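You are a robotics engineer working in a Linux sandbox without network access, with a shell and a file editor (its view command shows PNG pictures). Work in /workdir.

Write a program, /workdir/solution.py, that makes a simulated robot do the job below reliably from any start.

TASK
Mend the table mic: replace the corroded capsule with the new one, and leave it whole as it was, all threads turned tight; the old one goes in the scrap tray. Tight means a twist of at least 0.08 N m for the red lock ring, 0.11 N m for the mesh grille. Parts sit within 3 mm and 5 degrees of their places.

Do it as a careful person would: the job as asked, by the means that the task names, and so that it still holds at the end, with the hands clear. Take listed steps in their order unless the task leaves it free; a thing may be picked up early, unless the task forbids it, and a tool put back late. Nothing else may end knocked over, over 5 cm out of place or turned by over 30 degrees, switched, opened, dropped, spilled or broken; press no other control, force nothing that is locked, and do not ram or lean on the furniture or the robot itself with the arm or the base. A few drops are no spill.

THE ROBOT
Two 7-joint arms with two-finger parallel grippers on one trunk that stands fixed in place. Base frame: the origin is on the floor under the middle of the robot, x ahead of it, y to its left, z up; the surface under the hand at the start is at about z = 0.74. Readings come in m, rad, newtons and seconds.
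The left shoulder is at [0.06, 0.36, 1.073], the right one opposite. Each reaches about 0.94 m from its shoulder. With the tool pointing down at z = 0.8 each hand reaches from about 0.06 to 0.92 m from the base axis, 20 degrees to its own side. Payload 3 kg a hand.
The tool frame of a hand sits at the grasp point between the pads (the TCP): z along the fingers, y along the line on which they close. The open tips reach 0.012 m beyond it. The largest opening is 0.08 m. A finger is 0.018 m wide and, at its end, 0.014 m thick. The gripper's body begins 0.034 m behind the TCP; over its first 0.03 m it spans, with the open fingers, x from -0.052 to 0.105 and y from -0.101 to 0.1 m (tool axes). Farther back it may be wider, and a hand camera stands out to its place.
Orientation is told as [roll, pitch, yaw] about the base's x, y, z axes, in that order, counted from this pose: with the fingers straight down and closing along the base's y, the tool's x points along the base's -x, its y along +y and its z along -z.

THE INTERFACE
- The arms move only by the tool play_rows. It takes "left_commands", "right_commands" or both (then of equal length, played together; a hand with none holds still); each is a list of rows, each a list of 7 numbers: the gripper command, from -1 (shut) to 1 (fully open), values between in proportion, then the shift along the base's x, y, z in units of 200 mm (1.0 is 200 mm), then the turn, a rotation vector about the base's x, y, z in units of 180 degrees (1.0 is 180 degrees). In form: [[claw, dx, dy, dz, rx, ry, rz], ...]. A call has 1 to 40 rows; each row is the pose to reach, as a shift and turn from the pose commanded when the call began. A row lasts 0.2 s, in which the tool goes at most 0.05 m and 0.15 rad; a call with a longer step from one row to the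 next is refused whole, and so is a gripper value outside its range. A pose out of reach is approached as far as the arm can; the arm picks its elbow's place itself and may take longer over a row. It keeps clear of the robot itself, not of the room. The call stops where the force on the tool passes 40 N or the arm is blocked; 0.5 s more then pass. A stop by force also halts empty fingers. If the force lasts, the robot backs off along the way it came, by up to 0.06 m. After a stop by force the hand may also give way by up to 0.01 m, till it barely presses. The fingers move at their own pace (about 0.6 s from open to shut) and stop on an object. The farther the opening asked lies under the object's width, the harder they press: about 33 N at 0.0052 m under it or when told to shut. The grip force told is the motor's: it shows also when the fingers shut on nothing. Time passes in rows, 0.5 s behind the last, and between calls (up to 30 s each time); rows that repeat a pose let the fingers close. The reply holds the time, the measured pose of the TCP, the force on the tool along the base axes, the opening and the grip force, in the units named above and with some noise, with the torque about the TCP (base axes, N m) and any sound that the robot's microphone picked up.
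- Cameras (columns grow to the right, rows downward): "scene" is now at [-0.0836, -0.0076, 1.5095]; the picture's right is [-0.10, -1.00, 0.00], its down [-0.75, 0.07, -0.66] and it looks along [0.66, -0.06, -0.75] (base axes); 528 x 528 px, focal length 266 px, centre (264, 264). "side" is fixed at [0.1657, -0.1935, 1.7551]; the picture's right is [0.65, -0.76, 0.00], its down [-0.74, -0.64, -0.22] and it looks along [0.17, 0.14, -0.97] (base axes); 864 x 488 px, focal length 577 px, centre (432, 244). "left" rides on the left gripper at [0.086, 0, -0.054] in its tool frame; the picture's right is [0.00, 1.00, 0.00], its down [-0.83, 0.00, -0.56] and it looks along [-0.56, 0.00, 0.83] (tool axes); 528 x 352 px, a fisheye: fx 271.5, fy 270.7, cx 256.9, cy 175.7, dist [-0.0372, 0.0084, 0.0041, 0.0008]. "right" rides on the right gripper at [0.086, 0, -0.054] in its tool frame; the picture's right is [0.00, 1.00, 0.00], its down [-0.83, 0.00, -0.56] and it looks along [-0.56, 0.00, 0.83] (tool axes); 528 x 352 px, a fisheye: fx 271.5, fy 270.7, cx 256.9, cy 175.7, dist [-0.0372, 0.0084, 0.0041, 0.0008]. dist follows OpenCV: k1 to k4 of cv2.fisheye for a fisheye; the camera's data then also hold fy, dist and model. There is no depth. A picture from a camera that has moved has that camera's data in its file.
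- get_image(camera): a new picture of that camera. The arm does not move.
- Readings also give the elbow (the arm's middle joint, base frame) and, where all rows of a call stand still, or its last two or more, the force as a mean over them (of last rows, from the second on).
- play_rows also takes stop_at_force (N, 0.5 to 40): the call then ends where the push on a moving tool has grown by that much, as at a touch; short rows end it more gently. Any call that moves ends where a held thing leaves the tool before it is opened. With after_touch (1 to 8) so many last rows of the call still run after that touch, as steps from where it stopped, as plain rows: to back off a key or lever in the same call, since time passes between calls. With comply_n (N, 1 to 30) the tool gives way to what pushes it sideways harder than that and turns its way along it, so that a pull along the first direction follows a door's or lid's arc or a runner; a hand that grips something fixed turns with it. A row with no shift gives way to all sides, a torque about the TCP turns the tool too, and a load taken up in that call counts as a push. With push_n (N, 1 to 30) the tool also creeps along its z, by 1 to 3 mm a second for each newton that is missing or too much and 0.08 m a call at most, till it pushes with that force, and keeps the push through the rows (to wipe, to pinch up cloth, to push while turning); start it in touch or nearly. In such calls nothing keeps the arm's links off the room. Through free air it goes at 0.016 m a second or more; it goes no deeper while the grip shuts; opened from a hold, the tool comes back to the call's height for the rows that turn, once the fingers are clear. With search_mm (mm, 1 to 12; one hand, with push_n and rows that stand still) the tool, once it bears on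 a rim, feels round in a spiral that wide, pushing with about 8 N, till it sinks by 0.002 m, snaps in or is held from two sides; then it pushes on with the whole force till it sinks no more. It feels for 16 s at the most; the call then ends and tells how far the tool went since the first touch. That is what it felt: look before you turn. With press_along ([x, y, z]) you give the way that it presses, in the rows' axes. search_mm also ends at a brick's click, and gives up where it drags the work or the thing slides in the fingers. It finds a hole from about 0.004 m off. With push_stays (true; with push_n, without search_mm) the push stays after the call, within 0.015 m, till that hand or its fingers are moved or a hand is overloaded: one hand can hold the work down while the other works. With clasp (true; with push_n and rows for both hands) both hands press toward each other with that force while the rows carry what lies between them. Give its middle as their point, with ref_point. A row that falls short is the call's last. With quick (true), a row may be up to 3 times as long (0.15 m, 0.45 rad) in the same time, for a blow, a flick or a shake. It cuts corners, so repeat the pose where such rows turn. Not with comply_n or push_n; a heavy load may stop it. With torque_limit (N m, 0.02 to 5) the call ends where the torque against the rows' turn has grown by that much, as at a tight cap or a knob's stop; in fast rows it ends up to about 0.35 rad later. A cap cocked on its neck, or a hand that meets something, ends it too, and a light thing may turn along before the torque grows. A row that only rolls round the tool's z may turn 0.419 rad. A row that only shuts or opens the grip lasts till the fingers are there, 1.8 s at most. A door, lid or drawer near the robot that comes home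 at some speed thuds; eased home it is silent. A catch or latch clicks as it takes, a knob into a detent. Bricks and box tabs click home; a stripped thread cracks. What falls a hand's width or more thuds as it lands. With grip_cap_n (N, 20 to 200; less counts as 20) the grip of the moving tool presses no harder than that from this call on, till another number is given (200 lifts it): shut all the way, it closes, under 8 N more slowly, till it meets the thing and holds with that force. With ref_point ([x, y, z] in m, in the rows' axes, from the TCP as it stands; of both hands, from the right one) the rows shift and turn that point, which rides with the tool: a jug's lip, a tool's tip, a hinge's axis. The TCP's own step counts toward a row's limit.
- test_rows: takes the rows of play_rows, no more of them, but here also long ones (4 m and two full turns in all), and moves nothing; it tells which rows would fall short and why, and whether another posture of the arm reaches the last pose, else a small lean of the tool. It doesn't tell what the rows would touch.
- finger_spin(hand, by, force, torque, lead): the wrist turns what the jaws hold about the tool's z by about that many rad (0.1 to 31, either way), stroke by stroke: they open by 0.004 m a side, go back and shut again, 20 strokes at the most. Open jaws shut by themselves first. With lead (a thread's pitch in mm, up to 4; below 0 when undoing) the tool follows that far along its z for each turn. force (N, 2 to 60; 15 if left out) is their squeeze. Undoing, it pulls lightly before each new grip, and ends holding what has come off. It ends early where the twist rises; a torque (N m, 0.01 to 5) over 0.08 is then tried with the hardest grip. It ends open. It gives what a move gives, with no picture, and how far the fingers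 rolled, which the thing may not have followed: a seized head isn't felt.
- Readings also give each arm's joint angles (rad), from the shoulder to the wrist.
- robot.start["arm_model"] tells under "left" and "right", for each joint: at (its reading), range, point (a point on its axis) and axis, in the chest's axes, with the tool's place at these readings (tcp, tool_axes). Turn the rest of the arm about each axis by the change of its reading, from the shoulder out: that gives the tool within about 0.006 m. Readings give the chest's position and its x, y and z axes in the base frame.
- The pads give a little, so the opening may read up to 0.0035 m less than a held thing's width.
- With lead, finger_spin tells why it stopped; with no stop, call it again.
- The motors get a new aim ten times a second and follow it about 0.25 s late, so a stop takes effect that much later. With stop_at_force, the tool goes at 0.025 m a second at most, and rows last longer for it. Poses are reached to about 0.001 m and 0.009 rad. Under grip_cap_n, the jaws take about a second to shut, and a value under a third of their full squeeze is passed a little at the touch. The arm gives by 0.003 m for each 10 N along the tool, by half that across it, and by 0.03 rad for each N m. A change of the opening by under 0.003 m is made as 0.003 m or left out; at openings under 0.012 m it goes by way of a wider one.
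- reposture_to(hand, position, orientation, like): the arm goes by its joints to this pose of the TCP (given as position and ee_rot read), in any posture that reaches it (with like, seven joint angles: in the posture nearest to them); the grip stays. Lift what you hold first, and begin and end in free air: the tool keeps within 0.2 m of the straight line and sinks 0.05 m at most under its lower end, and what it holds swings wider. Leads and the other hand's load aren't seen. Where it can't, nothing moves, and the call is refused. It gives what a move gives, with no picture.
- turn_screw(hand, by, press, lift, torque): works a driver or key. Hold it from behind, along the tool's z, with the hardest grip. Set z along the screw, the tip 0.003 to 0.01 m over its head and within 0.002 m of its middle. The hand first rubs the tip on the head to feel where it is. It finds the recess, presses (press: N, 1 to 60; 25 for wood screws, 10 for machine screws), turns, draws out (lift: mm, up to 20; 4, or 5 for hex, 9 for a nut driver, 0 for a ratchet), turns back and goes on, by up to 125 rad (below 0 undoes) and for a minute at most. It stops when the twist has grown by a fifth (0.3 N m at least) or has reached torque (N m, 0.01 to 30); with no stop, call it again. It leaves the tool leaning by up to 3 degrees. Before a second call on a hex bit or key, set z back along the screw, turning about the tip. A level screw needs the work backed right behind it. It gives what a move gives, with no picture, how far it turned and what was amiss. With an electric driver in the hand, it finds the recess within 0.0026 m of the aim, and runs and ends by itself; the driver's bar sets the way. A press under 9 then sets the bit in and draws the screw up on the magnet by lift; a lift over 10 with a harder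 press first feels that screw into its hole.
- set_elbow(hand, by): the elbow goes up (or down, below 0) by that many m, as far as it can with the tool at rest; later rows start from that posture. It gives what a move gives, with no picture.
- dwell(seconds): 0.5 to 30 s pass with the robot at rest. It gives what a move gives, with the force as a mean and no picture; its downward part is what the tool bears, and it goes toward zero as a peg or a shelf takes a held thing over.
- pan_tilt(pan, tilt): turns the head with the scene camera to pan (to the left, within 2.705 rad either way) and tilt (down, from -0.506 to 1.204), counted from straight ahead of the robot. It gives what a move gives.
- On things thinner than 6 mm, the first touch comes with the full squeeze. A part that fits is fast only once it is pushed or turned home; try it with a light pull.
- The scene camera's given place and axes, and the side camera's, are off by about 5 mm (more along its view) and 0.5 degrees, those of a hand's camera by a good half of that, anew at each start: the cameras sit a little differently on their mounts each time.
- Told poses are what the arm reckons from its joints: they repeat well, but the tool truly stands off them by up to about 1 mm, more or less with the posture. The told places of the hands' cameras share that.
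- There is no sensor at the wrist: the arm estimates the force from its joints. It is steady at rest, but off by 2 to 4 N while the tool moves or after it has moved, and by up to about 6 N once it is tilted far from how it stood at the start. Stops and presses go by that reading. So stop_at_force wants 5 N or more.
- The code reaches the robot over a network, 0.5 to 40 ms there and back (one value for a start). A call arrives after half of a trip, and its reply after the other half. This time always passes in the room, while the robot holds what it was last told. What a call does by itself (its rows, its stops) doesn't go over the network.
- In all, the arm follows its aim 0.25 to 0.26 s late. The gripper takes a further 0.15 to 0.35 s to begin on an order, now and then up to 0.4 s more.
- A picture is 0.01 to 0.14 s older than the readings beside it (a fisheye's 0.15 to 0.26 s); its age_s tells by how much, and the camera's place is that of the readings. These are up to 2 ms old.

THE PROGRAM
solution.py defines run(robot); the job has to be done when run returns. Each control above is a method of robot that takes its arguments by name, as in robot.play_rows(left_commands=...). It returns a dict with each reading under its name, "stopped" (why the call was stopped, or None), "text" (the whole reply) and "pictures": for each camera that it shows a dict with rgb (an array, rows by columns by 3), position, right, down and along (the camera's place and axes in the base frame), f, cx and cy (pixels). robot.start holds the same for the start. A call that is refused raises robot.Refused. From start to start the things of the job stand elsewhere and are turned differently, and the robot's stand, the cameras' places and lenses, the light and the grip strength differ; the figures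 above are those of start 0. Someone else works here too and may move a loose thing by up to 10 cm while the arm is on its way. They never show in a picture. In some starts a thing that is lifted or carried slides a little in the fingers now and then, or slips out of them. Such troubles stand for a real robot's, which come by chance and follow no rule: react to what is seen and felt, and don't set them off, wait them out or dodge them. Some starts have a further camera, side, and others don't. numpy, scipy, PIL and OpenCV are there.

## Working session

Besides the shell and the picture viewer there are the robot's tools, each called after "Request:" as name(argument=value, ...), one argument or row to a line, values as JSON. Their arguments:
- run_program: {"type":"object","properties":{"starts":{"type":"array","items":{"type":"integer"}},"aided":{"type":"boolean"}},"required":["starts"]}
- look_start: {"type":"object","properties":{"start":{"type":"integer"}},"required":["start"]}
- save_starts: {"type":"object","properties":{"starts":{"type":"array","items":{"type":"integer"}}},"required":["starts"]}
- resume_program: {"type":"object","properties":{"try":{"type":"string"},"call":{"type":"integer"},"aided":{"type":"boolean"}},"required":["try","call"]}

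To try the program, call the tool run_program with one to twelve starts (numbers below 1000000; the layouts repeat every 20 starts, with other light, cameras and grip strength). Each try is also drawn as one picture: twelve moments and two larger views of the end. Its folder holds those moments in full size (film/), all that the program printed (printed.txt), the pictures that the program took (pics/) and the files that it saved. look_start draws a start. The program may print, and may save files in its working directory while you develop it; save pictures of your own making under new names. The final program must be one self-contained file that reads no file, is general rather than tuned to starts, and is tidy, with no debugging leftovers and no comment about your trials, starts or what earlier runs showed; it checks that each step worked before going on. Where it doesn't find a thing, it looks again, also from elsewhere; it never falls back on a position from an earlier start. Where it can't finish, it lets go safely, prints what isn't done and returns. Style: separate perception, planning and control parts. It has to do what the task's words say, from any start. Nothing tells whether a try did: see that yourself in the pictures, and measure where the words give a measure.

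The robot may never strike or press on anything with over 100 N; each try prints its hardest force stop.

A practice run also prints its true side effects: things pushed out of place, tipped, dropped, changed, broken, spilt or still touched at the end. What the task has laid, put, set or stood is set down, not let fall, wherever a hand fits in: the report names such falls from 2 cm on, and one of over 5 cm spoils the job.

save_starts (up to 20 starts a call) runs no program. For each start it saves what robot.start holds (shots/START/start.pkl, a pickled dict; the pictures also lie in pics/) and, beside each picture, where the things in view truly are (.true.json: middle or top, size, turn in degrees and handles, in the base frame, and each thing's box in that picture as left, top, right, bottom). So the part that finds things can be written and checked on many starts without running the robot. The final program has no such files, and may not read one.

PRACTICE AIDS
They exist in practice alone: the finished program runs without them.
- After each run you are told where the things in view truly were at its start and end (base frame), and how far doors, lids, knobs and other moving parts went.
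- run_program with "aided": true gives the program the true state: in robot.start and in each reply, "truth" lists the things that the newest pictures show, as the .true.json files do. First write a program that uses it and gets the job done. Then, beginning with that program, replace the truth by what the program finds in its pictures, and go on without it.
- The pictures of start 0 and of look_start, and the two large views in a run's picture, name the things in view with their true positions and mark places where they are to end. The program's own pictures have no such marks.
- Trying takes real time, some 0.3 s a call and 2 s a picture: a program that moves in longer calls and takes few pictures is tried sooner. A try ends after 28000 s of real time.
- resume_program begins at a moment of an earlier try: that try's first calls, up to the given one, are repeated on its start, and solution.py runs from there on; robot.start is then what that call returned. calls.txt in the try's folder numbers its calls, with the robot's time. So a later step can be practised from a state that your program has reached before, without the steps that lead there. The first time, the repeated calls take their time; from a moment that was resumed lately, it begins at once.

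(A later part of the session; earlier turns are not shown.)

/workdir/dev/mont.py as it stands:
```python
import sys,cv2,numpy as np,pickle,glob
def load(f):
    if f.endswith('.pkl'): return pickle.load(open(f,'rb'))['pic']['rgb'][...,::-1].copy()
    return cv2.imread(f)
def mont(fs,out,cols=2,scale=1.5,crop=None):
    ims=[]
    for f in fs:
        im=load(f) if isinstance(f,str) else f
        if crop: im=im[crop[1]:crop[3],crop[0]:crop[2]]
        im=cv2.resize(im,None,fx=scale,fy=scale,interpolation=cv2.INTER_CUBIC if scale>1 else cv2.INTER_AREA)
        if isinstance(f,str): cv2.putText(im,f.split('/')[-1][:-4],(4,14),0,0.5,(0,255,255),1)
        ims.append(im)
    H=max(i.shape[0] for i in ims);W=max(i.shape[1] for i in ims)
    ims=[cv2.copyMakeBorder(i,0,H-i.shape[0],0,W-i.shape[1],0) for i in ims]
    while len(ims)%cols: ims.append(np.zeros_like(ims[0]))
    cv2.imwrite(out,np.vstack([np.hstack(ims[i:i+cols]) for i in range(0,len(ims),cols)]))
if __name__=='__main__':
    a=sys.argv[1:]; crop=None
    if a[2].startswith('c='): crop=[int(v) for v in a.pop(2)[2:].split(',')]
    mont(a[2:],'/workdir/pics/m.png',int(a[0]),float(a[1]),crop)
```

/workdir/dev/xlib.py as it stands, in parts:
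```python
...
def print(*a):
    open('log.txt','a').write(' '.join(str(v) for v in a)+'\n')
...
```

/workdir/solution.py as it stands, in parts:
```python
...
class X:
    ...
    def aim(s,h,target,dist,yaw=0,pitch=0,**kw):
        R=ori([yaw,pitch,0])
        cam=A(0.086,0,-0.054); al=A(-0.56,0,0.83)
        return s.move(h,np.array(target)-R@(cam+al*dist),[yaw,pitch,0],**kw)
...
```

```bash
cd /workdir/dev; python3 mont.py 5 0.75 c=0,60,528,440 $(for i in $(seq 0 19); do ls ../shots/$i/pics/*scene.png; done); python3 -c "
import pickle,json,glob,numpy as np
for i in range(20):
    d=pickle.load(open(f'../shots/{i}/start.pkl','rb'))
    T=json.load(open(glob.glob(f'../shots/{i}/pics/*scene.true.json')[0]))['things']
    g=lambda n:[t['centre'] for t in T if n in t['name'] and 'centre' in t][0]
    m=np.array(g('table mic'))
    print(i,np.round(d['left_position'],2),np.round(d['left_ee_rot'],1),np.round(d['right_position'],2),np.round(d['right_ee_rot'],1),np.round(d['chest position'],2),m,np.round(g('new')-m,3)[:2],[t['name'] for t in T if t['name'] not in ('new capsule','mesh grille','scrap tray','microphone leaflet','table mic','blue project board')])
"
```

```text
0 [0.48 0.02 1.14] [0. 0. 0.] [ 0.43 -0.31  1.1 ] [ 0.  0. -0.] [ 0.   -0.    1.07] [ 0.32  -0.145  0.8  ] [ 0.026 -0.087] []
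1 [0.63 0.25 1.14] [ 0.  0. -0.] [ 0.49 -0.19  1.14] [ 0. -0.  0.] [-0.    0.    1.07] [ 0.42  -0.045  0.8  ] [ 0.181 -0.202] []
2 [0.41 0.04 1.06] [-0.  0.  0.] [ 0.47 -0.43  1.14] [0. 0. 0.] [-0.    0.    1.07] [ 0.32  -0.145  0.8  ] [ 0.094 -0.152] []Traceback (most recent call last):
  File "<string>", line 7, in <module>
    m=np.array(g('table mic'))
               ~^^^^^^^^^^^^^
  File "<string>", line 6, in <lambda>
    g=lambda n:[t['centre'] for t in T if n in t['name'] and 'centre' in t][0]
               ~~~~~~~~~~~~~~~~~~~~~~~~~~~~~~~~~~~~~~~~~~~~~~~~~~~~~~~~~~~~^^^
IndexError: list index out of range
```

View /workdir/pics/m.png

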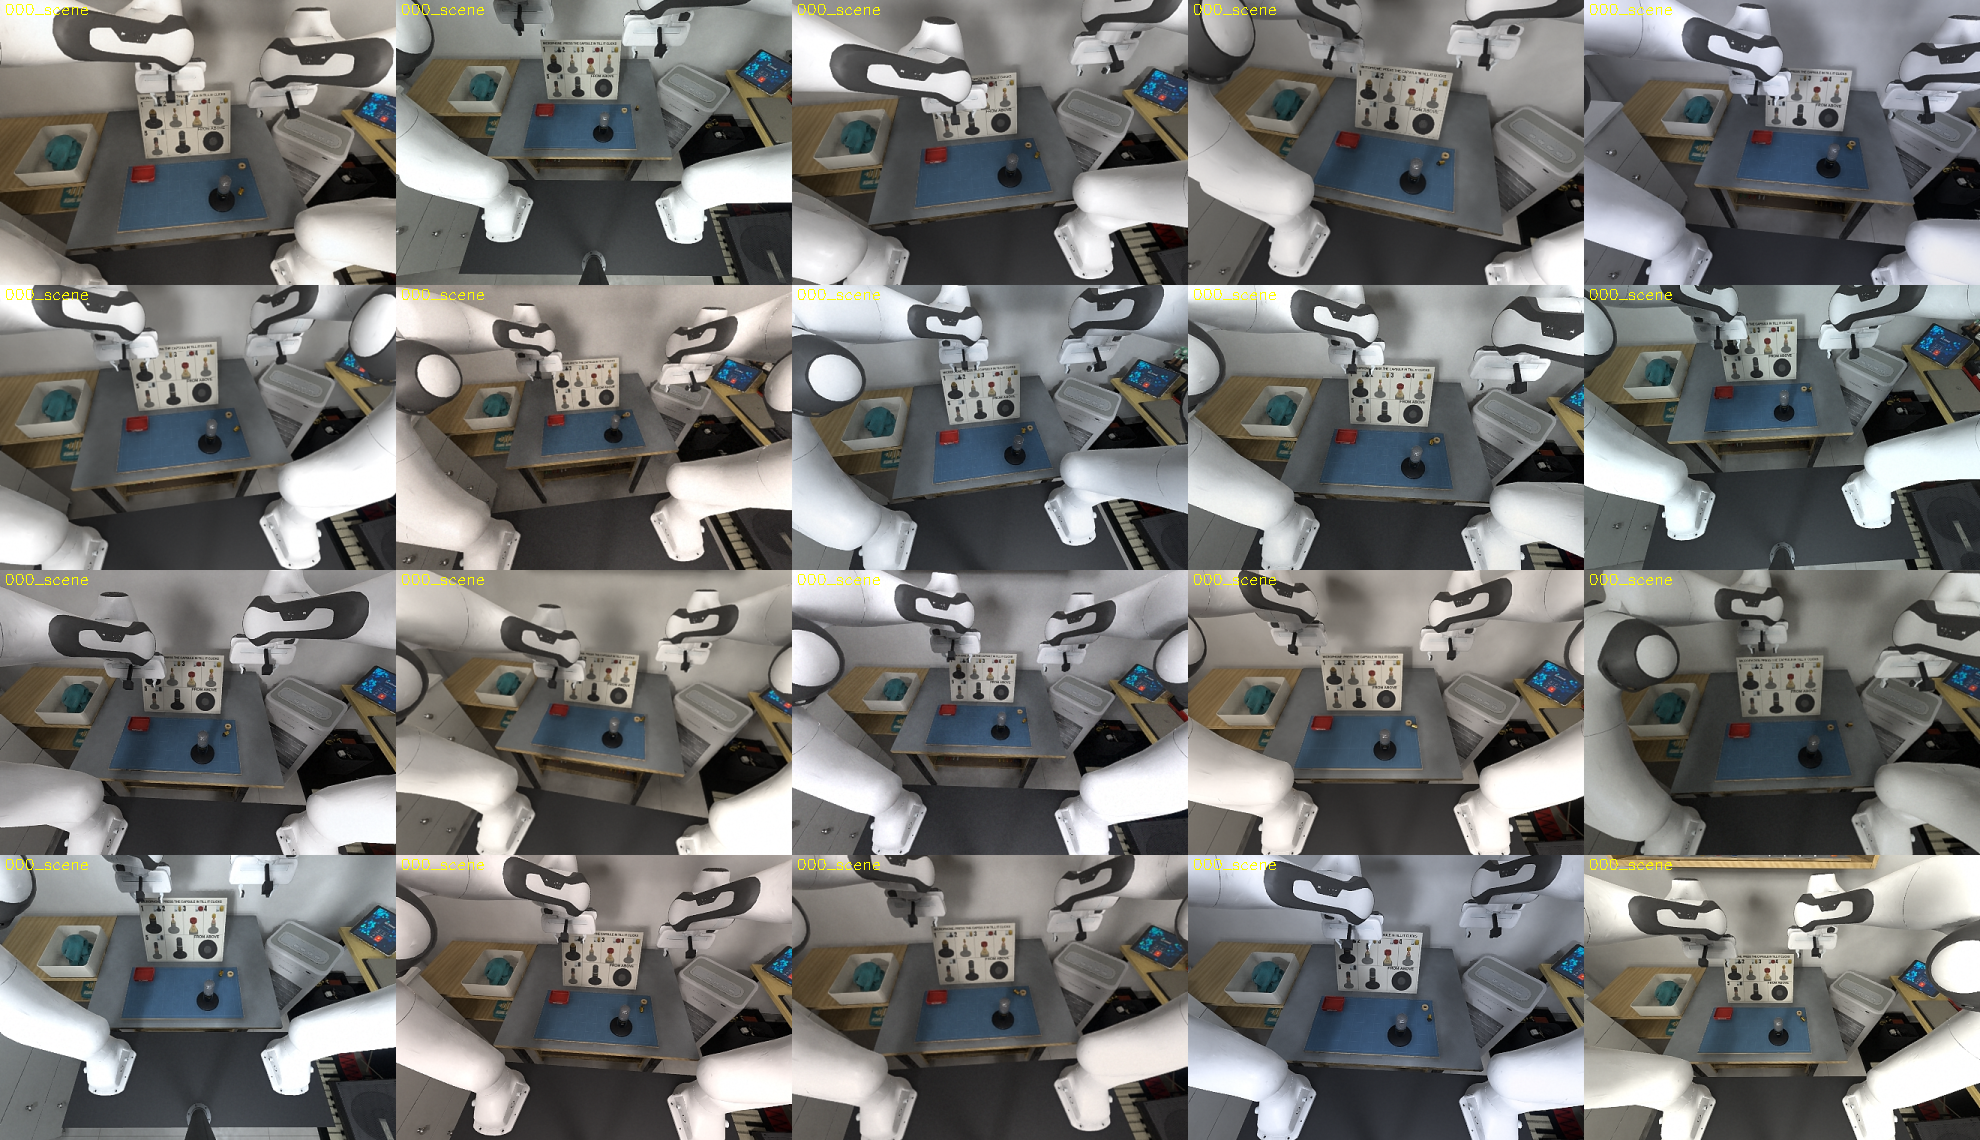

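```bash
cd /workdir/dev; python3 -c "
import pickle,json,glob,numpy as np
for i in range(20):
    d=pickle.load(open(f'../shots/{i}/start.pkl','rb'))
    T=sum([json.load(open(f))['things'] for f in glob.glob(f'../shots/{i}/pics/*.true.json')],[])
    g=lambda n:([t['centre'] for t in T if n in t['name'] and 'centre' in t]+[[9,9,9]])[0]
    m=np.array(g('grille'))
    print(i,np.round(d['left_position'],2),np.round(d['right_position'],2),m,np.round(g('new')-m,3)[:2],{t['name'] for t in T if t['name'] not in ('new capsule','mesh grille','scrap tray','microphone leaflet','table mic','blue project board')})
"; grep -h -o "stopped in row.*" ../runs/*/log.txt ../runs/*/printed.txt | cut -c1-150 | sed 's/row [0-9]*/row N/' | sort | uniq -c; grep -h "reach\|short" ../runs/*/log.txt ../runs/*/printed.txt | cut -c1-400 | head
```

```text
0 [0.48 0.02 1.14] [ 0.43 -0.31  1.1 ] [ 0.32  -0.145  0.868] [ 0.026 -0.087] set()
1 [0.63 0.25 1.14] [ 0.49 -0.19  1.14] [ 0.42  -0.045  0.868] [ 0.181 -0.202] set()
2 [0.41 0.04 1.06] [ 0.47 -0.43  1.14] [ 0.32  -0.145  0.868] [ 0.094 -0.152] set()
3 [0.59 0.35 1.06] [ 0.58 -0.13  1.13] [0.32  0.005 0.868] [ 0.113 -0.105] set()
4 [0.51 0.15 1.07] [ 0.48 -0.35  1.07] [ 0.47  -0.145  0.868] [ 0.135 -0.106] set()
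5 [0.56 0.13 1.09] [ 0.58 -0.39  1.05] [ 0.42  -0.145  0.868] [ 0.063 -0.14 ] {'cooler swing button'}
6 [0.67 0.14 1.06] [ 0.49 -0.44  1.07] [ 0.52  -0.195  0.868] [ 0.139 -0.089] set()
7 [0.61 0.   1.08] [ 0.45 -0.43  1.13] [ 0.32  -0.195  0.868] [ 0.145 -0.082] set()
8 [0.55 0.15 1.09] [ 0.41 -0.31  1.14] [ 0.32  -0.095  0.868] [ 0.145 -0.097] set()
9 [0.61 0.19 1.04] [ 0.5  -0.27  1.06] [ 0.47  -0.045  0.868] [ 0.148 -0.154] set()
10 [0.46 0.24 1.07] [ 0.49 -0.18  1.12] [0.37  0.005 0.868] [ 0.109 -0.11 ] set()
11 [0.49 0.24 1.05] [ 0.66 -0.23  1.07] [0.47  0.005 0.868] [ 0.162 -0.155] set()
12 [0.58 0.16 1.13] [ 0.61 -0.29  1.08] [ 0.47  -0.045  0.868] [ 0.085 -0.146] set()
13 [0.6  0.33 1.09] [ 0.57 -0.23  1.08] [0.32  0.005 0.868] [ 0.134 -0.149] {'cooler swing button'}
14 [0.67 0.05 1.07] [ 0.38 -0.4   1.11] [ 0.32  -0.145  0.868] [ 0.175 -0.223] set()
15 [0.62 0.2  1.06] [ 0.53 -0.2   1.14] [ 0.32  -0.045  0.868] [ 0.162 -0.074] set()
16 [0.55 0.14 1.09] [ 0.55 -0.29  1.05] [ 0.37  -0.095  0.868] [ 0.106 -0.107] set()
17 [0.62 0.22 1.11] [ 0.56 -0.36  1.06] [ 0.37  -0.095  0.868] [ 0.164 -0.088] {'cooler cool button', 'cooler swing button'}
18 [0.5  0.14 1.09] [ 0.59 -0.33  1.09] [ 0.32  -0.045  0.868] [ 0.093 -0.141] {'cooler cool button', 'cooler swing button', 'cooler speed button'}
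19 [0.5  0.27 1.12] [ 0.56 -0.14  1.13] [0.37  0.005 0.868] [ 0.113 -0.141] set()
      1 stopped in row N (left hand): the force on the tool passed its limit at 40 N (the readings are from after the ']
      1 stopped in row N (left hand): the force on the tool passed its limit at 60 N (the readings are from after the ']
      1 stopped in row N (right hand): the force on the tool changed by as much as was asked (hand on the other arm); ']
      2 stopped in row N (right hand): the force on the tool changed by as much as was asked; the commanded pose now ']
      5 stopped in row N (right hand): the force on the tool changed by as much as was asked; the commanded pose now l']
      1 stopped in row N (right hand): the force on the tool changed by as much as was asked; the commanded pose now lies on the row's line, as far along as 
      1 stopped in row N (right hand): the force on the tool changed by as much as was asked; the commanded pose now lies on the row's line, as far along as t
      1 stopped in row N (right hand): the force on the tool passed its limit at 40 N (the readings are from after the']
      1 stopped in row N (right hand): the force on the tool passed its limit at 44 N (the readings are from after the stop); the commanded pose is now the me
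      1 stopped in row N (right hand): the force on the tool passed its limit at 47 N (the readings are from after the']
      1 stopped in row N (right hand): the force on the tool passed its limit at 53 N (the readings are from after th']
      1 stopped in row N (right hand): the torque grew by the amount asked; the commanded pose is now the measured on']
      1 stopped in row N (right hand): the torque grew by the amount asked; the commanded pose is now the measured one']
move 205.2 l [0.323, 0.1669, 0.9119] [-82.1 -41.3  -0.2] F [1.5, -0.6, -0.5] T [-0.04, -0.05, -0.19] w 0.08 0.0 ['left hand out of reach, approached as far as the arm can: row 2 (row 2: joint 4 at its end (1 is at the should']
{'stopped': None, 'text': 'left hand would fall short: row 2 (row 2: the arm is stretched; short by 0.351 m and 0.0 rad; no clear posture reaches the last pose from here)', 'left hand would fall short': 'row 2 (row 2: the arm is stretched; short by 0.351 m and 0.0 rad; no clear posture reaches the last pose from here)', 'truth': [{'name': 'new capsule', 'centre': [0.344, -0.244, 0.76], 'size': [0.
move t 106.1 right [0.3189, -0.1441, 0.9703] [0.002, -0.005, -0.976] F [0.1, 0.6, -1.9] T [-0.08, 0.04, -0.02] w 0.0437 21.1 stop None ['right hand out of reach, approached as far as the arm can: row 5 (row 5: joint 2, 7 at its end (1 is at the shoulder); short by 0.001 m and 0.105 rad)', "right joints allow a turn about the tool's z of: [6.283, 0.0]"]
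move t 106.8 right [0.3352, -0.1349, 0.9708] [0.002, -0.005, -0.985] F [-1.3, 1.1, -2.7] T [-0.11, -0.16, 0.02] w 0.0437 21.6 stop None ['right hand out of reach, approached as far as the arm can: row 1 (row 1: joint 2, 7 at its end (1 is at the shoulder); short by 0.02 m and 0.017 rad)', "right joints allow a turn about the tool's z of: [6.283, 0.0]"]
move t 107.7 right [0.3338, -0.1328, 0.9321] [-0.005, -0.011, -0.995] F [0.5, 1.2, 3.1] T [-0.36, 0.08, 0.17] w 0.0437 21.4 stop None ['right hand out of reach, approached as far as the arm can: row 2 (row 2: joint 2, 7 at its end (1 is at the shoulder); short by 0.04 m and 0.017 rad)', "right joints allow a turn about the tool's z of: [5.76, 0.0]"]
move t 111.2 right [0.3342, -0.1324, 0.9318] [-0.003, -0.012, -0.993] F [-1.5, 1.5, -0.1] T [-0.21, -0.23, 0.05] w 0.08 0.2 stop None ['right hand out of reach, approached as far as the arm can: row 1 (row 1: joint 2, 7 at its end (1 is at the shoulder); short by 0.016 m and 0.122 rad)', "right joints allow a turn about the tool's z of: [5.76, 0.0]"]
move t 112.2 right [0.2952, -0.1464, 0.9455] [0.042, -0.007, -0.991] F [-0.7, 1.8, -1.1] T [-0.32, 0.06, -0.05] w 0.0798 0.1 stop stopped in row 3 (right hand): the force on the tool passed its limit at 44 N (the readings are from after the stop); the commanded pose is now the measured one ["right hand out of reach, approached as far as the arm can: row 2 (row 2: the arm would meet the robot's bod
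move t 112.9 right [0.297, -0.1449, 0.9431] [0.038, -0.007, -0.955] F [0.1, 0.9, -1.3] T [-0.12, 0.2, 0.03] w 0.0798 0.1 stop None ['right hand out of reach, approached as far as the arm can: row 1 (row 1: joint 2, 7 at its end (1 is at the shoulder); short by 0.005 m and 0.087 rad)', "right joints allow a turn about the tool's z of: [6.283, 0.0]", 'stops so far: 1, the hardest at 44 N']
```

```bash
mkdir -p /workdir/src && cd /workdir/src && cat > a_base.py <<'EOF'
"""Mend the table mic: swap its corroded capsule for the new one and close it up again."""
import itertools

import cv2
import numpy as np
from scipy.spatial.transform import Rotation

# ======================================================================================
# Geometry
# ======================================================================================

MM = 0.001
DEG = np.pi / 180
TURN = 2 * np.pi
UP = np.array([0.0, 0.0, 1.0])
FINGERS_DOWN = np.diag([-1.0, 1.0, -1.0])


class Setback(Exception):
    """A step did not work out; it may be tried again."""


class Slipped(Setback):
    """The held thing has left the fingers."""


def unit(v):
    return v / np.maximum(np.linalg.norm(v, axis=-1, keepdims=True), 1e-12)


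def rotation(vector):
    return Rotation.from_rotvec(vector).as_matrix()


def level(heading):
    return np.array([np.cos(heading), np.sin(heading), 0.0])


def heading_of(v):
    return np.arctan2(v[1], v[0])


def angle_between(a, b):
    return np.arctan2(np.linalg.norm(np.cross(a, b)), a @ b)


def swing(a, b):
    """The shortest rotation that takes direction a to direction b."""
    return rotation(unit(np.cross(a, b)) * angle_between(a, b))


def apart(p, q):
    """Distance in the horizontal plane."""
    return np.linalg.norm((np.asarray(p) - q)[..., :2], axis=-1)


class Pose:
    """A hand's pose: the TCP, an unwrapped yaw, and a lean in the yawed frame.

    The hand camera faces the way of the yaw; a positive pitch lifts the camera's side.
    """

    def __init__(self, position, yaw, pitch=0.0, roll=0.0):
        self.position = np.array(position, float)
        self.angles = np.array([yaw, pitch, roll], float)
        self.yaw = yaw
        self.axes = rotation(UP * yaw) @ rotation([roll, pitch, 0.0]) @ FINGERS_DOWN

    @staticmethod
    def of(position, axes, near_yaw):
        turned = axes @ FINGERS_DOWN
        _, _, z, w = Rotation.from_matrix(turned).as_quat()
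        yaw = 2 * np.arctan2(z, w)
        yaw += TURN * np.round((near_yaw - yaw) / TURN)
        roll, pitch, _ = Rotation.from_matrix(rotation(-UP * yaw) @ turned).as_rotvec()
        return Pose(position, yaw, pitch, roll)

    def shifted(self, by):
        return Pose(self.position + by, *self.angles)

    def at_height(self, z):
        return self.shifted(UP * (z - self.position[2]))

    def yawed(self, yaw):
        return Pose(self.position, yaw, *self.angles[1:])

    def toward(self, other, share):
        return Pose(self.position + share * (other.position - self.position),
                    *(self.angles + share * (other.angles - self.angles)))

    def to_base(self, points):
        return self.position + points @ self.axes.T

    def to_tool(self, points):
        return (points - self.position) @ self.axes


EOF
cat > d_control.py <<'EOF'
# ======================================================================================
# Control
# ======================================================================================

class Arm:
    """One arm: turns poses into rows and keeps track of what it was told and what it reads."""

    MAX_ROWS = 40
    WIDEST = 0.08

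    def __init__(self, robot, side):
        self.robot, self.side = robot, side
        self.sign = 1 if side == "left" else -1
        self.reply = robot.start
        model = robot.start["arm_model"][side]
        chest = np.array(robot.start["chest axes"]).T
        self.shoulder = robot.start["chest position"] + chest @ model["point"][0]
        self.wrist_range = model["range"][6]
        self.opening = self.WIDEST
        position = np.array(self.read("position"))
        self.aim = Pose(position, heading_of(position - self.shoulder) + self.sign * self.wrist_angle)
        self.aim = self.pose

    def read(self, name):
        return self.reply[f"{self.side}_{name}"]

    @property
    def pose(self):
        axes = Rotation.from_euler("xyz", self.read("ee_rot")).as_matrix() @ FINGERS_DOWN
        return Pose.of(self.read("position"), axes, self.aim.yaw)

    @property
    def wrist_angle(self):
        return self.read("joint angles")[6]

    def yaw_range(self, position, margin=25 * DEG):
        """The yaws that the wrist allows at a position."""
        low, high = sorted(self.sign * np.array(self.wrist_range))
        return heading_of(position - self.shoulder) + np.array([low + margin, high - margin])

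    def heard(self, sound):
        return any(line.startswith("heard") and sound in line for line in self.reply["text"].splitlines())

    def _path(self, poses, step, turn):
        path, last = [], self.aim
        for pose in poses:
            count = max(np.linalg.norm(pose.position - last.position) / step,
                        np.linalg.norm(pose.angles - last.angles) / turn)
            count = int(np.ceil(max(count, 1e-6)))
            path += [last.toward(pose, (i + 1) / count) for i in range(count)]
            last = pose
        return path

    def _rows(self, path):
        grip = 2 * self.opening / self.WIDEST - 1
        rows, last = [], np.zeros(3)
        for pose in path:
            turn = Rotation.from_matrix(pose.axes @ self.aim.axes.T).as_rotvec()
            last = min((turn + k * TURN * unit(turn) for k in (0, -1, 1)), key=lambda t: np.linalg.norm(t - last))
            rows.append([float(v) for v in (grip, *(pose.position - self.aim.position) / 0.2, *last / np.pi)])
        return {f"{self.side}_commands": rows}

    def _play(self, path, **options):
        """Plays a path; returns why it was stopped, or None."""
        for first in range(0, len(path), self.MAX_ROWS):
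            piece = path[first:first + self.MAX_ROWS]
            self.reply = self.robot.play_rows(**self._rows(piece), **options)
            stopped, short = self.reply["stopped"], "out of reach" in self.reply["text"]
            if stopped or short or "push_n" in options:
                self.aim = min(piece, key=lambda p: np.linalg.norm(p.axes - Pose(p.position, *self.pose.angles).axes))
                self.aim = self.pose
            else:
                self.aim = piece[-1]
            if short:
                raise Setback(f"the {self.side} hand fell short of a pose")
            if stopped:
                return stopped
        return None

    def reaches(self, *poses):
        path = self._path(poses, 0.25, 0.6)
        if len(path) > self.MAX_ROWS:
            return False
        try:
            return "fall short" not in self.robot.test_rows(**self._rows(path))["text"]
        except self.robot.Refused:
            return False

    def go(self, *poses, step=0.045, rest=0):
        """Moves through free air, and rests for some rows at the end."""
        path = self._path(poses, step, 0.14)
        stopped = self._play(path + path[-1:] * rest)
        if stopped:
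            raise Setback(f"the {self.side} hand was {stopped}")
        self.aim = self.aim.toward(self.pose, 0.5 if rest else 0.2)

    def feel(self, pose, force=7.0, step=0.005):
        """Moves until it meets something; returns whether it did."""
        return bool(self._play(self._path([pose], step, 0.05), stop_at_force=force))

    def set_opening(self, opening):
        self.opening = min(opening, self.WIDEST)
        self._play([self.aim])
        return self.read("width")

    def picture(self):
        return self.robot.get_image(camera=self.side)["pictures"][self.side]


EOF
cat > z_dev.py <<'EOF'


# ---- dev wrapper
import pickle, time, builtins
np.set_printoptions(suppress=True, precision=4, linewidth=200)
def log(*a):
    with open('log.txt', 'a') as f: f.write(' '.join(str(v) for v in a) + '\n')
class Spy:
    def __init__(s, r):
        s._r = r; s.start = r.start; s.Refused = r.Refused; s.n = 0; s.k = 0; s.last = r.start; s.truth = r.start.get('truth'); s.t0 = time.process_time(); s.tag = ''
    def __getattr__(s, name):
        f = getattr(s._r, name)
        def call(**kw):
            cpu = time.process_time() - s.t0
            r = f(**kw); s.n += 1
            if r.get('truth'): s.truth = r['truth']
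            opts = {k: v for k, v in kw.items() if not k.endswith('_commands')}
            if 'left_position' in r:
                s.last = r
                h = 'left' if 'left_commands' in kw else 'right' if 'right_commands' in kw else kw.get('hand', 'left')
                extra = [l[:230] for l in r['text'].split('\n') if not l.startswith(('t:', 'left_', 'right_', 'chest', 'head ')) and 'allow a turn' not in l and 'so far' not in l]
                log(f"#{s.n}", r['t'], h[0], len(kw.get(h + '_commands', [])), r[h + '_position'], np.round(np.degrees(r[h + '_ee_rot'][::-1]), 1).tolist(), 'F', r.get(h + '_mean force', r[h + '_contact_force']), 'Tz', r[h + '_wrist_torque'][2], 'w', r[h + '_width'], 'q7', r[h + '_joint angles'][6], opts or '', extra or '', f'cpu {cpu:.1f}' if cpu > 0.5 else '')
            elif name == 'get_image':
                s.k += 1; cam = kw['camera']
                pickle.dump(dict(pic=r['pictures'][cam], truth=r.get('truth'), reply={k: v for k, v in s.last.items() if k != 'pictures'}), open(f'x{s.k:03d}_{cam}.pkl', 'wb'))
                log(f'#{s.n} pic x{s.k:03d}', cam, f'cpu {cpu:.1f}' if cpu > 0.5 else '')
            else:
                log(f'#{s.n}', name, r['text'][:170], f'cpu {cpu:.1f}' if cpu > 0.5 else '')
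            s.t0 = time.process_time()
            return r
        return call
    def thing(s, name):
        for t in s.truth or []:
            if name in t['name'] and 'centre' in t: return t
EOF
cat > collect1.py <<'EOF'
CAM=np.array([0.086,0,-0.054]); LOOK=unit(np.array([-0.56,0,0.83]))
def aimed(target,dist,yaw,pitch):
    return Pose(target-Pose(target,yaw,pitch).axes@(CAM+LOOK*dist),yaw,pitch)
def run(robot):
    robot=Spy(robot)
    m=np.array(robot.thing('grille')['centre']); m[2]=0.749
    b=m+[0.06,0.12,0]; c=np.array(robot.thing('new')['centre'])
    L,R=Arm(robot,'left'),Arm(robot,'right')
    home={a:Pose(a.shoulder+[0.36,a.sign*0.14,0.03],0) for a in (L,R)}
    R.go(home[R])
    for a in (L,R):
        a.go(aimed(b,0.40,0,30*DEG),rest=2); a.picture()
        az=heading_of(m-a.shoulder); s=-a.sign
        a.go(aimed(m+UP*0.1,0.21,az,25*DEG),rest=2); a.picture()
        for k in (-60,50,160):
            a.go(Pose(m+UP*0.205,az+s*k*DEG),rest=2); a.picture()
        a.go(aimed(m+UP*0.1,0.2,az+s*160*DEG,-25*DEG),rest=2); a.picture()
        if a is R:
            a.go(Pose(c+UP*0.19,0)); 
            if apart(c,m)>0.15: a.go(Pose(c+UP*0.13,0,15*DEG),rest=2)
            a.picture(); a.go(Pose(c+UP*0.2,0))
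        a.go(home[a])
EOF
cat a_base.py d_control.py z_dev.py collect1.py > ../solution.py
```

```text
(no output)
```

Request:
run_program(
  starts=[100,101,103,106,107,114],
  aided=true,
)

```text
start 100: the program ran to its end; ended at 50 s after 30 calls; force stops 0; side effects: none; picture: runs/014_start100/film.png
truly, at the start (base frame, m): new capsule middle [0.346, -0.232, 0.76], turned 147.0 degrees; mesh grille middle [0.32, -0.145, 0.868], turned -90.0 degrees; scrap tray top [0.475, 0.185, 0.753], turned -90.0 degrees; microphone leaflet middle [0.675, -0.025, 0.873], turned -90.0 degrees; blue project board middle [0.38, -0.025, 0.75], turned -90.0 degrees; scrap tray middle [0.475, 0.185, 0.76], turned -90.0 degrees; table mic middle [0.32, -0.145, 0.8], turned -90.0 degrees; cooler swing button middle [0.677, -0.669, 0.76], slid to -0.0 (shut 0.0, open 0.001); cooler cool button middle [0.648, -0.7, 0.76], slid to -0.0 (shut 0.0, open 0.001); cooler speed button middle [0.618, -0.731, 0.76], slid to -0.0 (shut 0.0, open 0.001)
truly, at the end (base frame, m): new capsule middle [0.346, -0.232, 0.76], turned 147.0 degrees; mesh grille middle [0.32, -0.145, 0.868], turned -90.0 degrees; scrap tray top [0.475, 0.185, 0.753], turned -90.0 degrees; teal band t-shirt middle [0.627, 0.569, 0.776], its own corners (two of the hem, then the upper outer ends) [[0.623, 0.648, 0.745], [0.631, 0.576, 0.745], [0.529, 0.52, 0.745], [0.704, 0.624, 0.745]], the middle of its top edge [0.604, 0.485, 0.749], 21% lying open; shirt basket middle [0.618, 0.572, 0.785], turned 180.0 degrees
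truly, parts that move: cooler swing button slides from 0 (shut) to 1 (open) mm: -0 at the start, -0 to -0 on the way, -0 at the end; cooler cool button slides from 0 (shut) to 1 (open) mm: -0 at the start, -0 to -0 on the way, -0 at the end; cooler speed button slides from 0 (shut) to 1 (open) mm: -0 at the start, -0 to -0 on the way, -0 at the end

start 101: the program ran to its end; ended at 52 s after 31 calls; force stops 0; side effects: none; picture: runs/014_start101/film.png
truly, at the start (base frame, m): new capsule middle [0.601, -0.247, 0.751], turned -68.0 degrees; mesh grille middle [0.42, -0.045, 0.868], turned -90.0 degrees; scrap tray top [0.575, 0.285, 0.753], turned -90.0 degrees; microphone leaflet middle [0.775, 0.075, 0.873], turned -90.0 degrees; scrap tray middle [0.575, 0.285, 0.76], turned -90.0 degrees; blue project board middle [0.48, 0.075, 0.75], turned -90.0 degrees; table mic middle [0.42, -0.045, 0.8], turned -90.0 degrees; cooler swing button middle [0.777, -0.569, 0.76], slid to -0.0 (shut 0.0, open 0.001); cooler cool button middle [0.748, -0.6, 0.76], slid to -0.0 (shut 0.0, open 0.001)
truly, at the end (base frame, m): new capsule middle [0.601, -0.247, 0.751], turned -68.0 degrees; mesh grille middle [0.42, -0.045, 0.868], turned -90.0 degrees; scrap tray top [0.575, 0.285, 0.753], turned -90.0 degrees; scrap tray middle [0.575, 0.285, 0.76], turned -90.0 degrees
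truly, parts that move: cooler swing button slides from 0 (shut) to 1 (open) mm: -0 at the start, -0 to -0 on the way, -0 at the end; cooler cool button slides from 0 (shut) to 1 (open) mm: -0 at the start, -0 to -0 on the way, -0 at the end; seventh cooler louvre turns from 0 (shut) to 35 (open) degrees: 0 at the start, 0 to 0 on the way, 0 at the end; cooler speed button slides from 0 (shut) to 1 (open) mm: -0 at the start, -0 to -0 on the way, -0 at the end; cooler power button slides from 0 (shut) to 1 (open) mm: -0 at the start, -0 to -0 on the way, -0 at the end

start 103: the program ran to its end; ended at 55 s after 31 calls; force stops 0; side effects: none; picture: runs/014_start103/film.png
truly, at the start (base frame, m): new capsule middle [0.433, -0.1, 0.76], turned -59.0 degrees; mesh grille middle [0.32, 0.005, 0.868], turned -90.0 degrees; scrap tray top [0.475, 0.335, 0.753], turned -90.0 degrees; microphone leaflet middle [0.675, 0.125, 0.873], turned -90.0 degrees; scrap tray middle [0.475, 0.335, 0.76], turned -90.0 degrees; blue project board middle [0.38, 0.125, 0.75], turned -90.0 degrees; table mic middle [0.32, 0.005, 0.8], turned -90.0 degrees
truly, at the end (base frame, m): new capsule middle [0.433, -0.1, 0.76], turned -59.0 degrees; mesh grille middle [0.32, 0.005, 0.868], turned -90.0 degrees; scrap tray top [0.475, 0.335, 0.753], turned -90.0 degrees; scrap tray middle [0.475, 0.335, 0.76], turned -90.0 degrees; cooler power button middle [0.589, -0.613, 0.76], slid to -0.0 (shut 0.0, open 0.001); cooler speed button middle [0.618, -0.581, 0.76], slid to -0.0 (shut 0.0, open 0.001); cooler cool button middle [0.648, -0.55, 0.76], slid to -0.0 (shut 0.0, open 0.001); cooler swing button middle [0.677, -0.519, 0.76], slid to -0.0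 (shut 0.0, open 0.001); teal band t-shirt middle [0.627, 0.719, 0.776], its own corners (two of the hem, then the upper outer ends) [[0.623, 0.798, 0.745], [0.631, 0.726, 0.745], [0.529, 0.67, 0.745], [0.704, 0.774, 0.745]], the middle of its top edge [0.604, 0.635, 0.749], 21% lying open; shirt basket middle [0.618, 0.722, 0.785], turned 180.0 degrees
truly, parts that move: cooler power button slides from 0 (shut) to 1 (open) mm: -0 at the start, -0 to -0 on the way, -0 at the end; cooler speed button slides from 0 (shut) to 1 (open) mm: -0 at the start, -0 to -0 on the way, -0 at the end; cooler cool button slides from 0 (shut) to 1 (open) mm: -0 at the start, -0 to -0 on the way, -0 at the end; cooler swing button slides from 0 (shut) to 1 (open) mm: -0 at the start, -0 to -0 on the way, -0 at the end

start 106: the program crashed; ended at 3 s after 2 calls; force stops 0; side effects: none; picture: runs/014_start106/film.png
truly, at the start (base frame, m): new capsule middle [0.659, -0.284, 0.76], turned -43.0 degrees; mesh grille middle [0.52, -0.195, 0.868], turned -90.0 degrees; scrap tray top [0.675, 0.135, 0.753], turned -90.0 degrees; table mic middle [0.52, -0.195, 0.8], turned -90.0 degrees; blue project board middle [0.58, -0.075, 0.75], turned -90.0 degrees; scrap tray middle [0.675, 0.135, 0.76], turned -90.0 degrees
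truly, at the end (base frame, m): new capsule middle [0.659, -0.284, 0.76], turned -43.0 degrees; mesh grille middle [0.52, -0.195, 0.868], turned -90.0 degrees; scrap tray top [0.675, 0.135, 0.753], turned -90.0 degrees; blue project board middle [0.58, -0.075, 0.75], turned -90.0 degrees; table mic middle [0.52, -0.195, 0.8], turned -90.0 degrees; microphone leaflet middle [0.875, -0.075, 0.873], turned -90.0 degrees; scrap tray middle [0.675, 0.135, 0.76], turned -90.0 degrees
Traceback (most recent call last):
  File "solution.py", line 252, in run
    a.go(aimed(b,0.40,0,30*DEG),rest=2); a.picture()
    ~~~~^^^^^^^^^^^^^^^^^^^^^^^^^^^^^^^
  File "solution.py", line 189, in go
    stopped = self._play(path + path[-1:] * rest)
  File "solution.py", line 172, in _play
    raise Setback(f"the {self.side} hand fell short of a pose")
<run_path>.Setback: the left hand fell short of a pose

start 107: the program ran to its end; ended at 50 s after 31 calls; force stops 0; side effects: none; picture: runs/014_start107/film.png
truly, at the start (base frame, m): new capsule middle [0.465, -0.277, 0.76], turned 168.0 degrees; mesh grille middle [0.32, -0.195, 0.868], turned -90.0 degrees; scrap tray top [0.475, 0.135, 0.753], turned -90.0 degrees; microphone leaflet middle [0.675, -0.075, 0.873], turned -90.0 degrees; scrap tray middle [0.475, 0.135, 0.76], turned -90.0 degrees; blue project board middle [0.38, -0.075, 0.75], turned -90.0 degrees; table mic middle [0.32, -0.195, 0.8], turned -90.0 degrees; cooler swing button middle [0.677, -0.719, 0.76], slid to -0.0 (shut 0.0, open 0.001); cooler cool button middle [0.648, -0.75, 0.76], slid to -0.0 (shut 0.0, open 0.001)
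truly, at the end (base frame, m): new capsule middle [0.465, -0.277, 0.76], turned 168.0 degrees; mesh grille middle [0.32, -0.195, 0.868], turned -90.0 degrees; scrap tray top [0.475, 0.135, 0.753], turned -90.0 degrees; teal band t-shirt middle [0.627, 0.519, 0.776], its own corners (two of the hem, then the upper outer ends) [[0.623, 0.598, 0.745], [0.631, 0.526, 0.745], [0.529, 0.47, 0.745], [0.704, 0.574, 0.745]], the middle of its top edge [0.604, 0.435, 0.749], 21% lying open; shirt basket middle [0.618, 0.522, 0.785], turned 180.0 degrees
truly, parts that move: cooler swing button slides from 0 (shut) to 1 (open) mm: -0 at the start, -0 to -0 on the way, -0 at the end; cooler cool button slides from 0 (shut) to 1 (open) mm: -0 at the start, -0 to -0 on the way, -0 at the end

start 114: the program ran to its end; ended at 51 s after 31 calls; force stops 0; side effects: none; picture: runs/014_start114/film.png
truly, at the start (base frame, m): new capsule middle [0.495, -0.368, 0.751], turned -154.0 degrees; mesh grille middle [0.32, -0.145, 0.868], turned -90.0 degrees; scrap tray top [0.475, 0.185, 0.753], turned -90.0 degrees; microphone leaflet middle [0.675, -0.025, 0.873], turned -90.0 degrees; table mic middle [0.32, -0.145, 0.8], turned -90.0 degrees; scrap tray middle [0.475, 0.185, 0.76], turned -90.0 degrees; cooler swing button middle [0.677, -0.669, 0.76], slid to -0.0 (shut 0.0, open 0.001); blue project board middle [0.38, -0.025, 0.75], turned -90.0 degrees; cooler cool button middle [0.648, -0.7, 0.76], slid to -0.0 (shut 0.0, open 0.001)
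truly, at the end (base frame, m): new capsule middle [0.495, -0.368, 0.751], turned -154.0 degrees; mesh grille middle [0.32, -0.145, 0.868], turned -90.0 degrees; scrap tray top [0.475, 0.185, 0.753], turned -90.0 degrees; teal band t-shirt middle [0.627, 0.569, 0.776], its own corners (two of the hem, then the upper outer ends) [[0.623, 0.648, 0.745], [0.631, 0.576, 0.745], [0.529, 0.52, 0.745], [0.704, 0.624, 0.745]], the middle of its top edge [0.604, 0.485, 0.749], 21% lying open; shirt basket middle [0.618, 0.572, 0.785], turned 180.0 degrees
truly, parts that move: cooler swing button slides from 0 (shut) to 1 (open) mm: -0 at the start, -0 to -0 on the way, -0 at the end; cooler cool button slides from 0 (shut) to 1 (open) mm: -0 at the start, -0 to -0 on the way, -0 at the end; cooler power button slides from 0 (shut) to 1 (open) mm: -0 at the start, -0 to -0 on the way, -0 at the end; seventh cooler louvre turns from 0 (shut) to 35 (open) degrees: 0 at the start, 0 to 0 on the way, 0 at the end; cooler speed button slides from 0 (shut) to 1 (open) mm: -0 at the start, -0 to -0 on the way, -0 at the end
```

```bash
cd /workdir/runs; ls; cut -c1-200 *start106/log.txt
```

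```text
002_start0
003_start2
004_start2
005_start2
006_start2
007_start2
008_start2
009_start2
010_start2
011_start2
012_start2
013_start2
014_start100
014_start101
014_start103
014_start106
014_start107
014_start114
#1 1.4 r 4 [0.4191, -0.4998, 1.1027] [0.0, -0.2, 0.1] F [0.7, -0.8, -0.7] Tz -0.03 w 0.08 q7 -0.281   
#2 3.5 l 7 [0.5952, -0.0725, 1.058] [-0.1, 29.4, -0.1] F [-0.5, 1.3, -0.3] Tz 0.16 w 0.08 q7 0.675  ['left hand out of reach, approached as far as the arm can: row 5 (row 5: the arm is stretched; shor
```

```bash
cd /workdir/dev; python3 mont.py 4 0.9 ../runs/014_start101/x00[1-7]*.pkl ../runs/014_start101/x013*.pkl ../runs/014_start10[037]/x001*.pkl ../runs/014_start114/x007*.pkl ../runs/014_start10[37]/x013*.pkl ../runs/014_start114/x013*.pkl ../runs/014_start100/x003*.pkl; cut -c1-150 ../runs/014_start107/log.txt | grep -v pic
```

```text
#1 1.0 r 2 [0.4203, -0.5001, 1.1026] [0.0, -0.2, 0.0] F [2.6, 0.0, -1.2] Tz 0.15 w 0.08 q7 -0.36   
#2 2.7 l 6 [0.3998, -0.0757, 1.0582] [-0.1, 29.9, -0.1] F [-0.78, 0.53, -0.79] Tz 0.11 w 0.08 q7 0.717   
#4 5.4 l 11 [0.3294, -0.215, 0.971] [-64.9, 25.1, -0.2] F [1.08, 1.16, -0.99] Tz 0.25 w 0.08 q7 0.108   
#6 8.1 l 11 [0.3205, -0.1953, 0.9542] [-4.9, -0.1, -0.1] F [0.42, 1.0, -0.09] Tz 0.08 w 0.08 q7 1.11   
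#8 11.9 l 16 [0.3202, -0.1949, 0.954] [-114.9, 0.1, 0.1] F [0.0, 1.55, -0.84] Tz 0.03 w 0.08 q7 -0.726   
#10 15.6 l 16 [0.3193, -0.1952, 0.9543] [135.2, 0.1, 0.1] F [0.74, 1.42, -0.01] Tz 0.1 w 0.08 q7 -2.538   
#12 17.3 l 6 [0.3698, -0.2444, 0.9387] [135.3, -25.1, 0.1] F [0.05, 1.53, -0.75] Tz 0.13 w 0.08 q7 -2.663   
#14 23.6 l 29 [0.4197, 0.5003, 1.1034] [-0.1, -0.1, 0.0] F [0.4, 0.5, 0.8] Tz 0.07 w 0.08 q7 -0.59   
#15 26.6 r 12 [0.3996, -0.0747, 1.0586] [0.1, 30.1, 0.0] F [0.44, -1.54, 0.34] Tz -0.02 w 0.08 q7 0.482   
#17 28.5 r 7 [0.3389, -0.1829, 0.9714] [32.4, 24.8, -0.1] F [0.67, -0.65, -0.65] Tz 0.13 w 0.08 q7 -0.122   
#19 31.2 r 11 [0.3199, -0.1957, 0.9534] [-27.6, 0.1, 0.1] F [0.73, -0.9, 1.22] Tz 0.13 w 0.08 q7 0.663   
#21 34.9 r 16 [0.3202, -0.1946, 0.9546] [82.4, 0.0, 0.0] F [-0.41, -0.4, -1.41] Tz 0.05 w 0.08 q7 -1.011   
#23 38.7 r 16 [0.3198, -0.1951, 0.9544] [-167.6, -0.1, -0.1] F [-0.35, -1.57, 0.01] Tz -0.03 w 0.08 q7 -2.698   
#25 40.4 r 6 [0.3884, -0.1792, 0.9388] [-167.5, -24.9, 0.2] F [-1.44, -0.48, -0.45] Tz 0.06 w 0.08 q7 -2.946   
#27 45.9 r 25 [0.4654, -0.2773, 0.9503] [0.0, 0.1, 0.0] F [-0.6, -1.1, -1.0] Tz 0.07 w 0.08 q7 0.182   
#28 47.2 r 4 [0.4654, -0.2774, 0.8897] [-0.1, 15.0, 0.1] F [-0.12, -0.31, 0.85] Tz -0.02 w 0.08 q7 0.14   
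#30 48.2 r 2 [0.4651, -0.2766, 0.9596] [-0.3, 0.1, -0.1] F [0.7, -1.3, -0.9] Tz 0.12 w 0.08 q7 0.185   
#31 49.9 r 6 [0.4195, -0.4999, 1.1029] [0.0, -0.2, -0.1] F [0.7, -0.7, -0.4] Tz 0.17 w 0.08 q7 -0.262   
```

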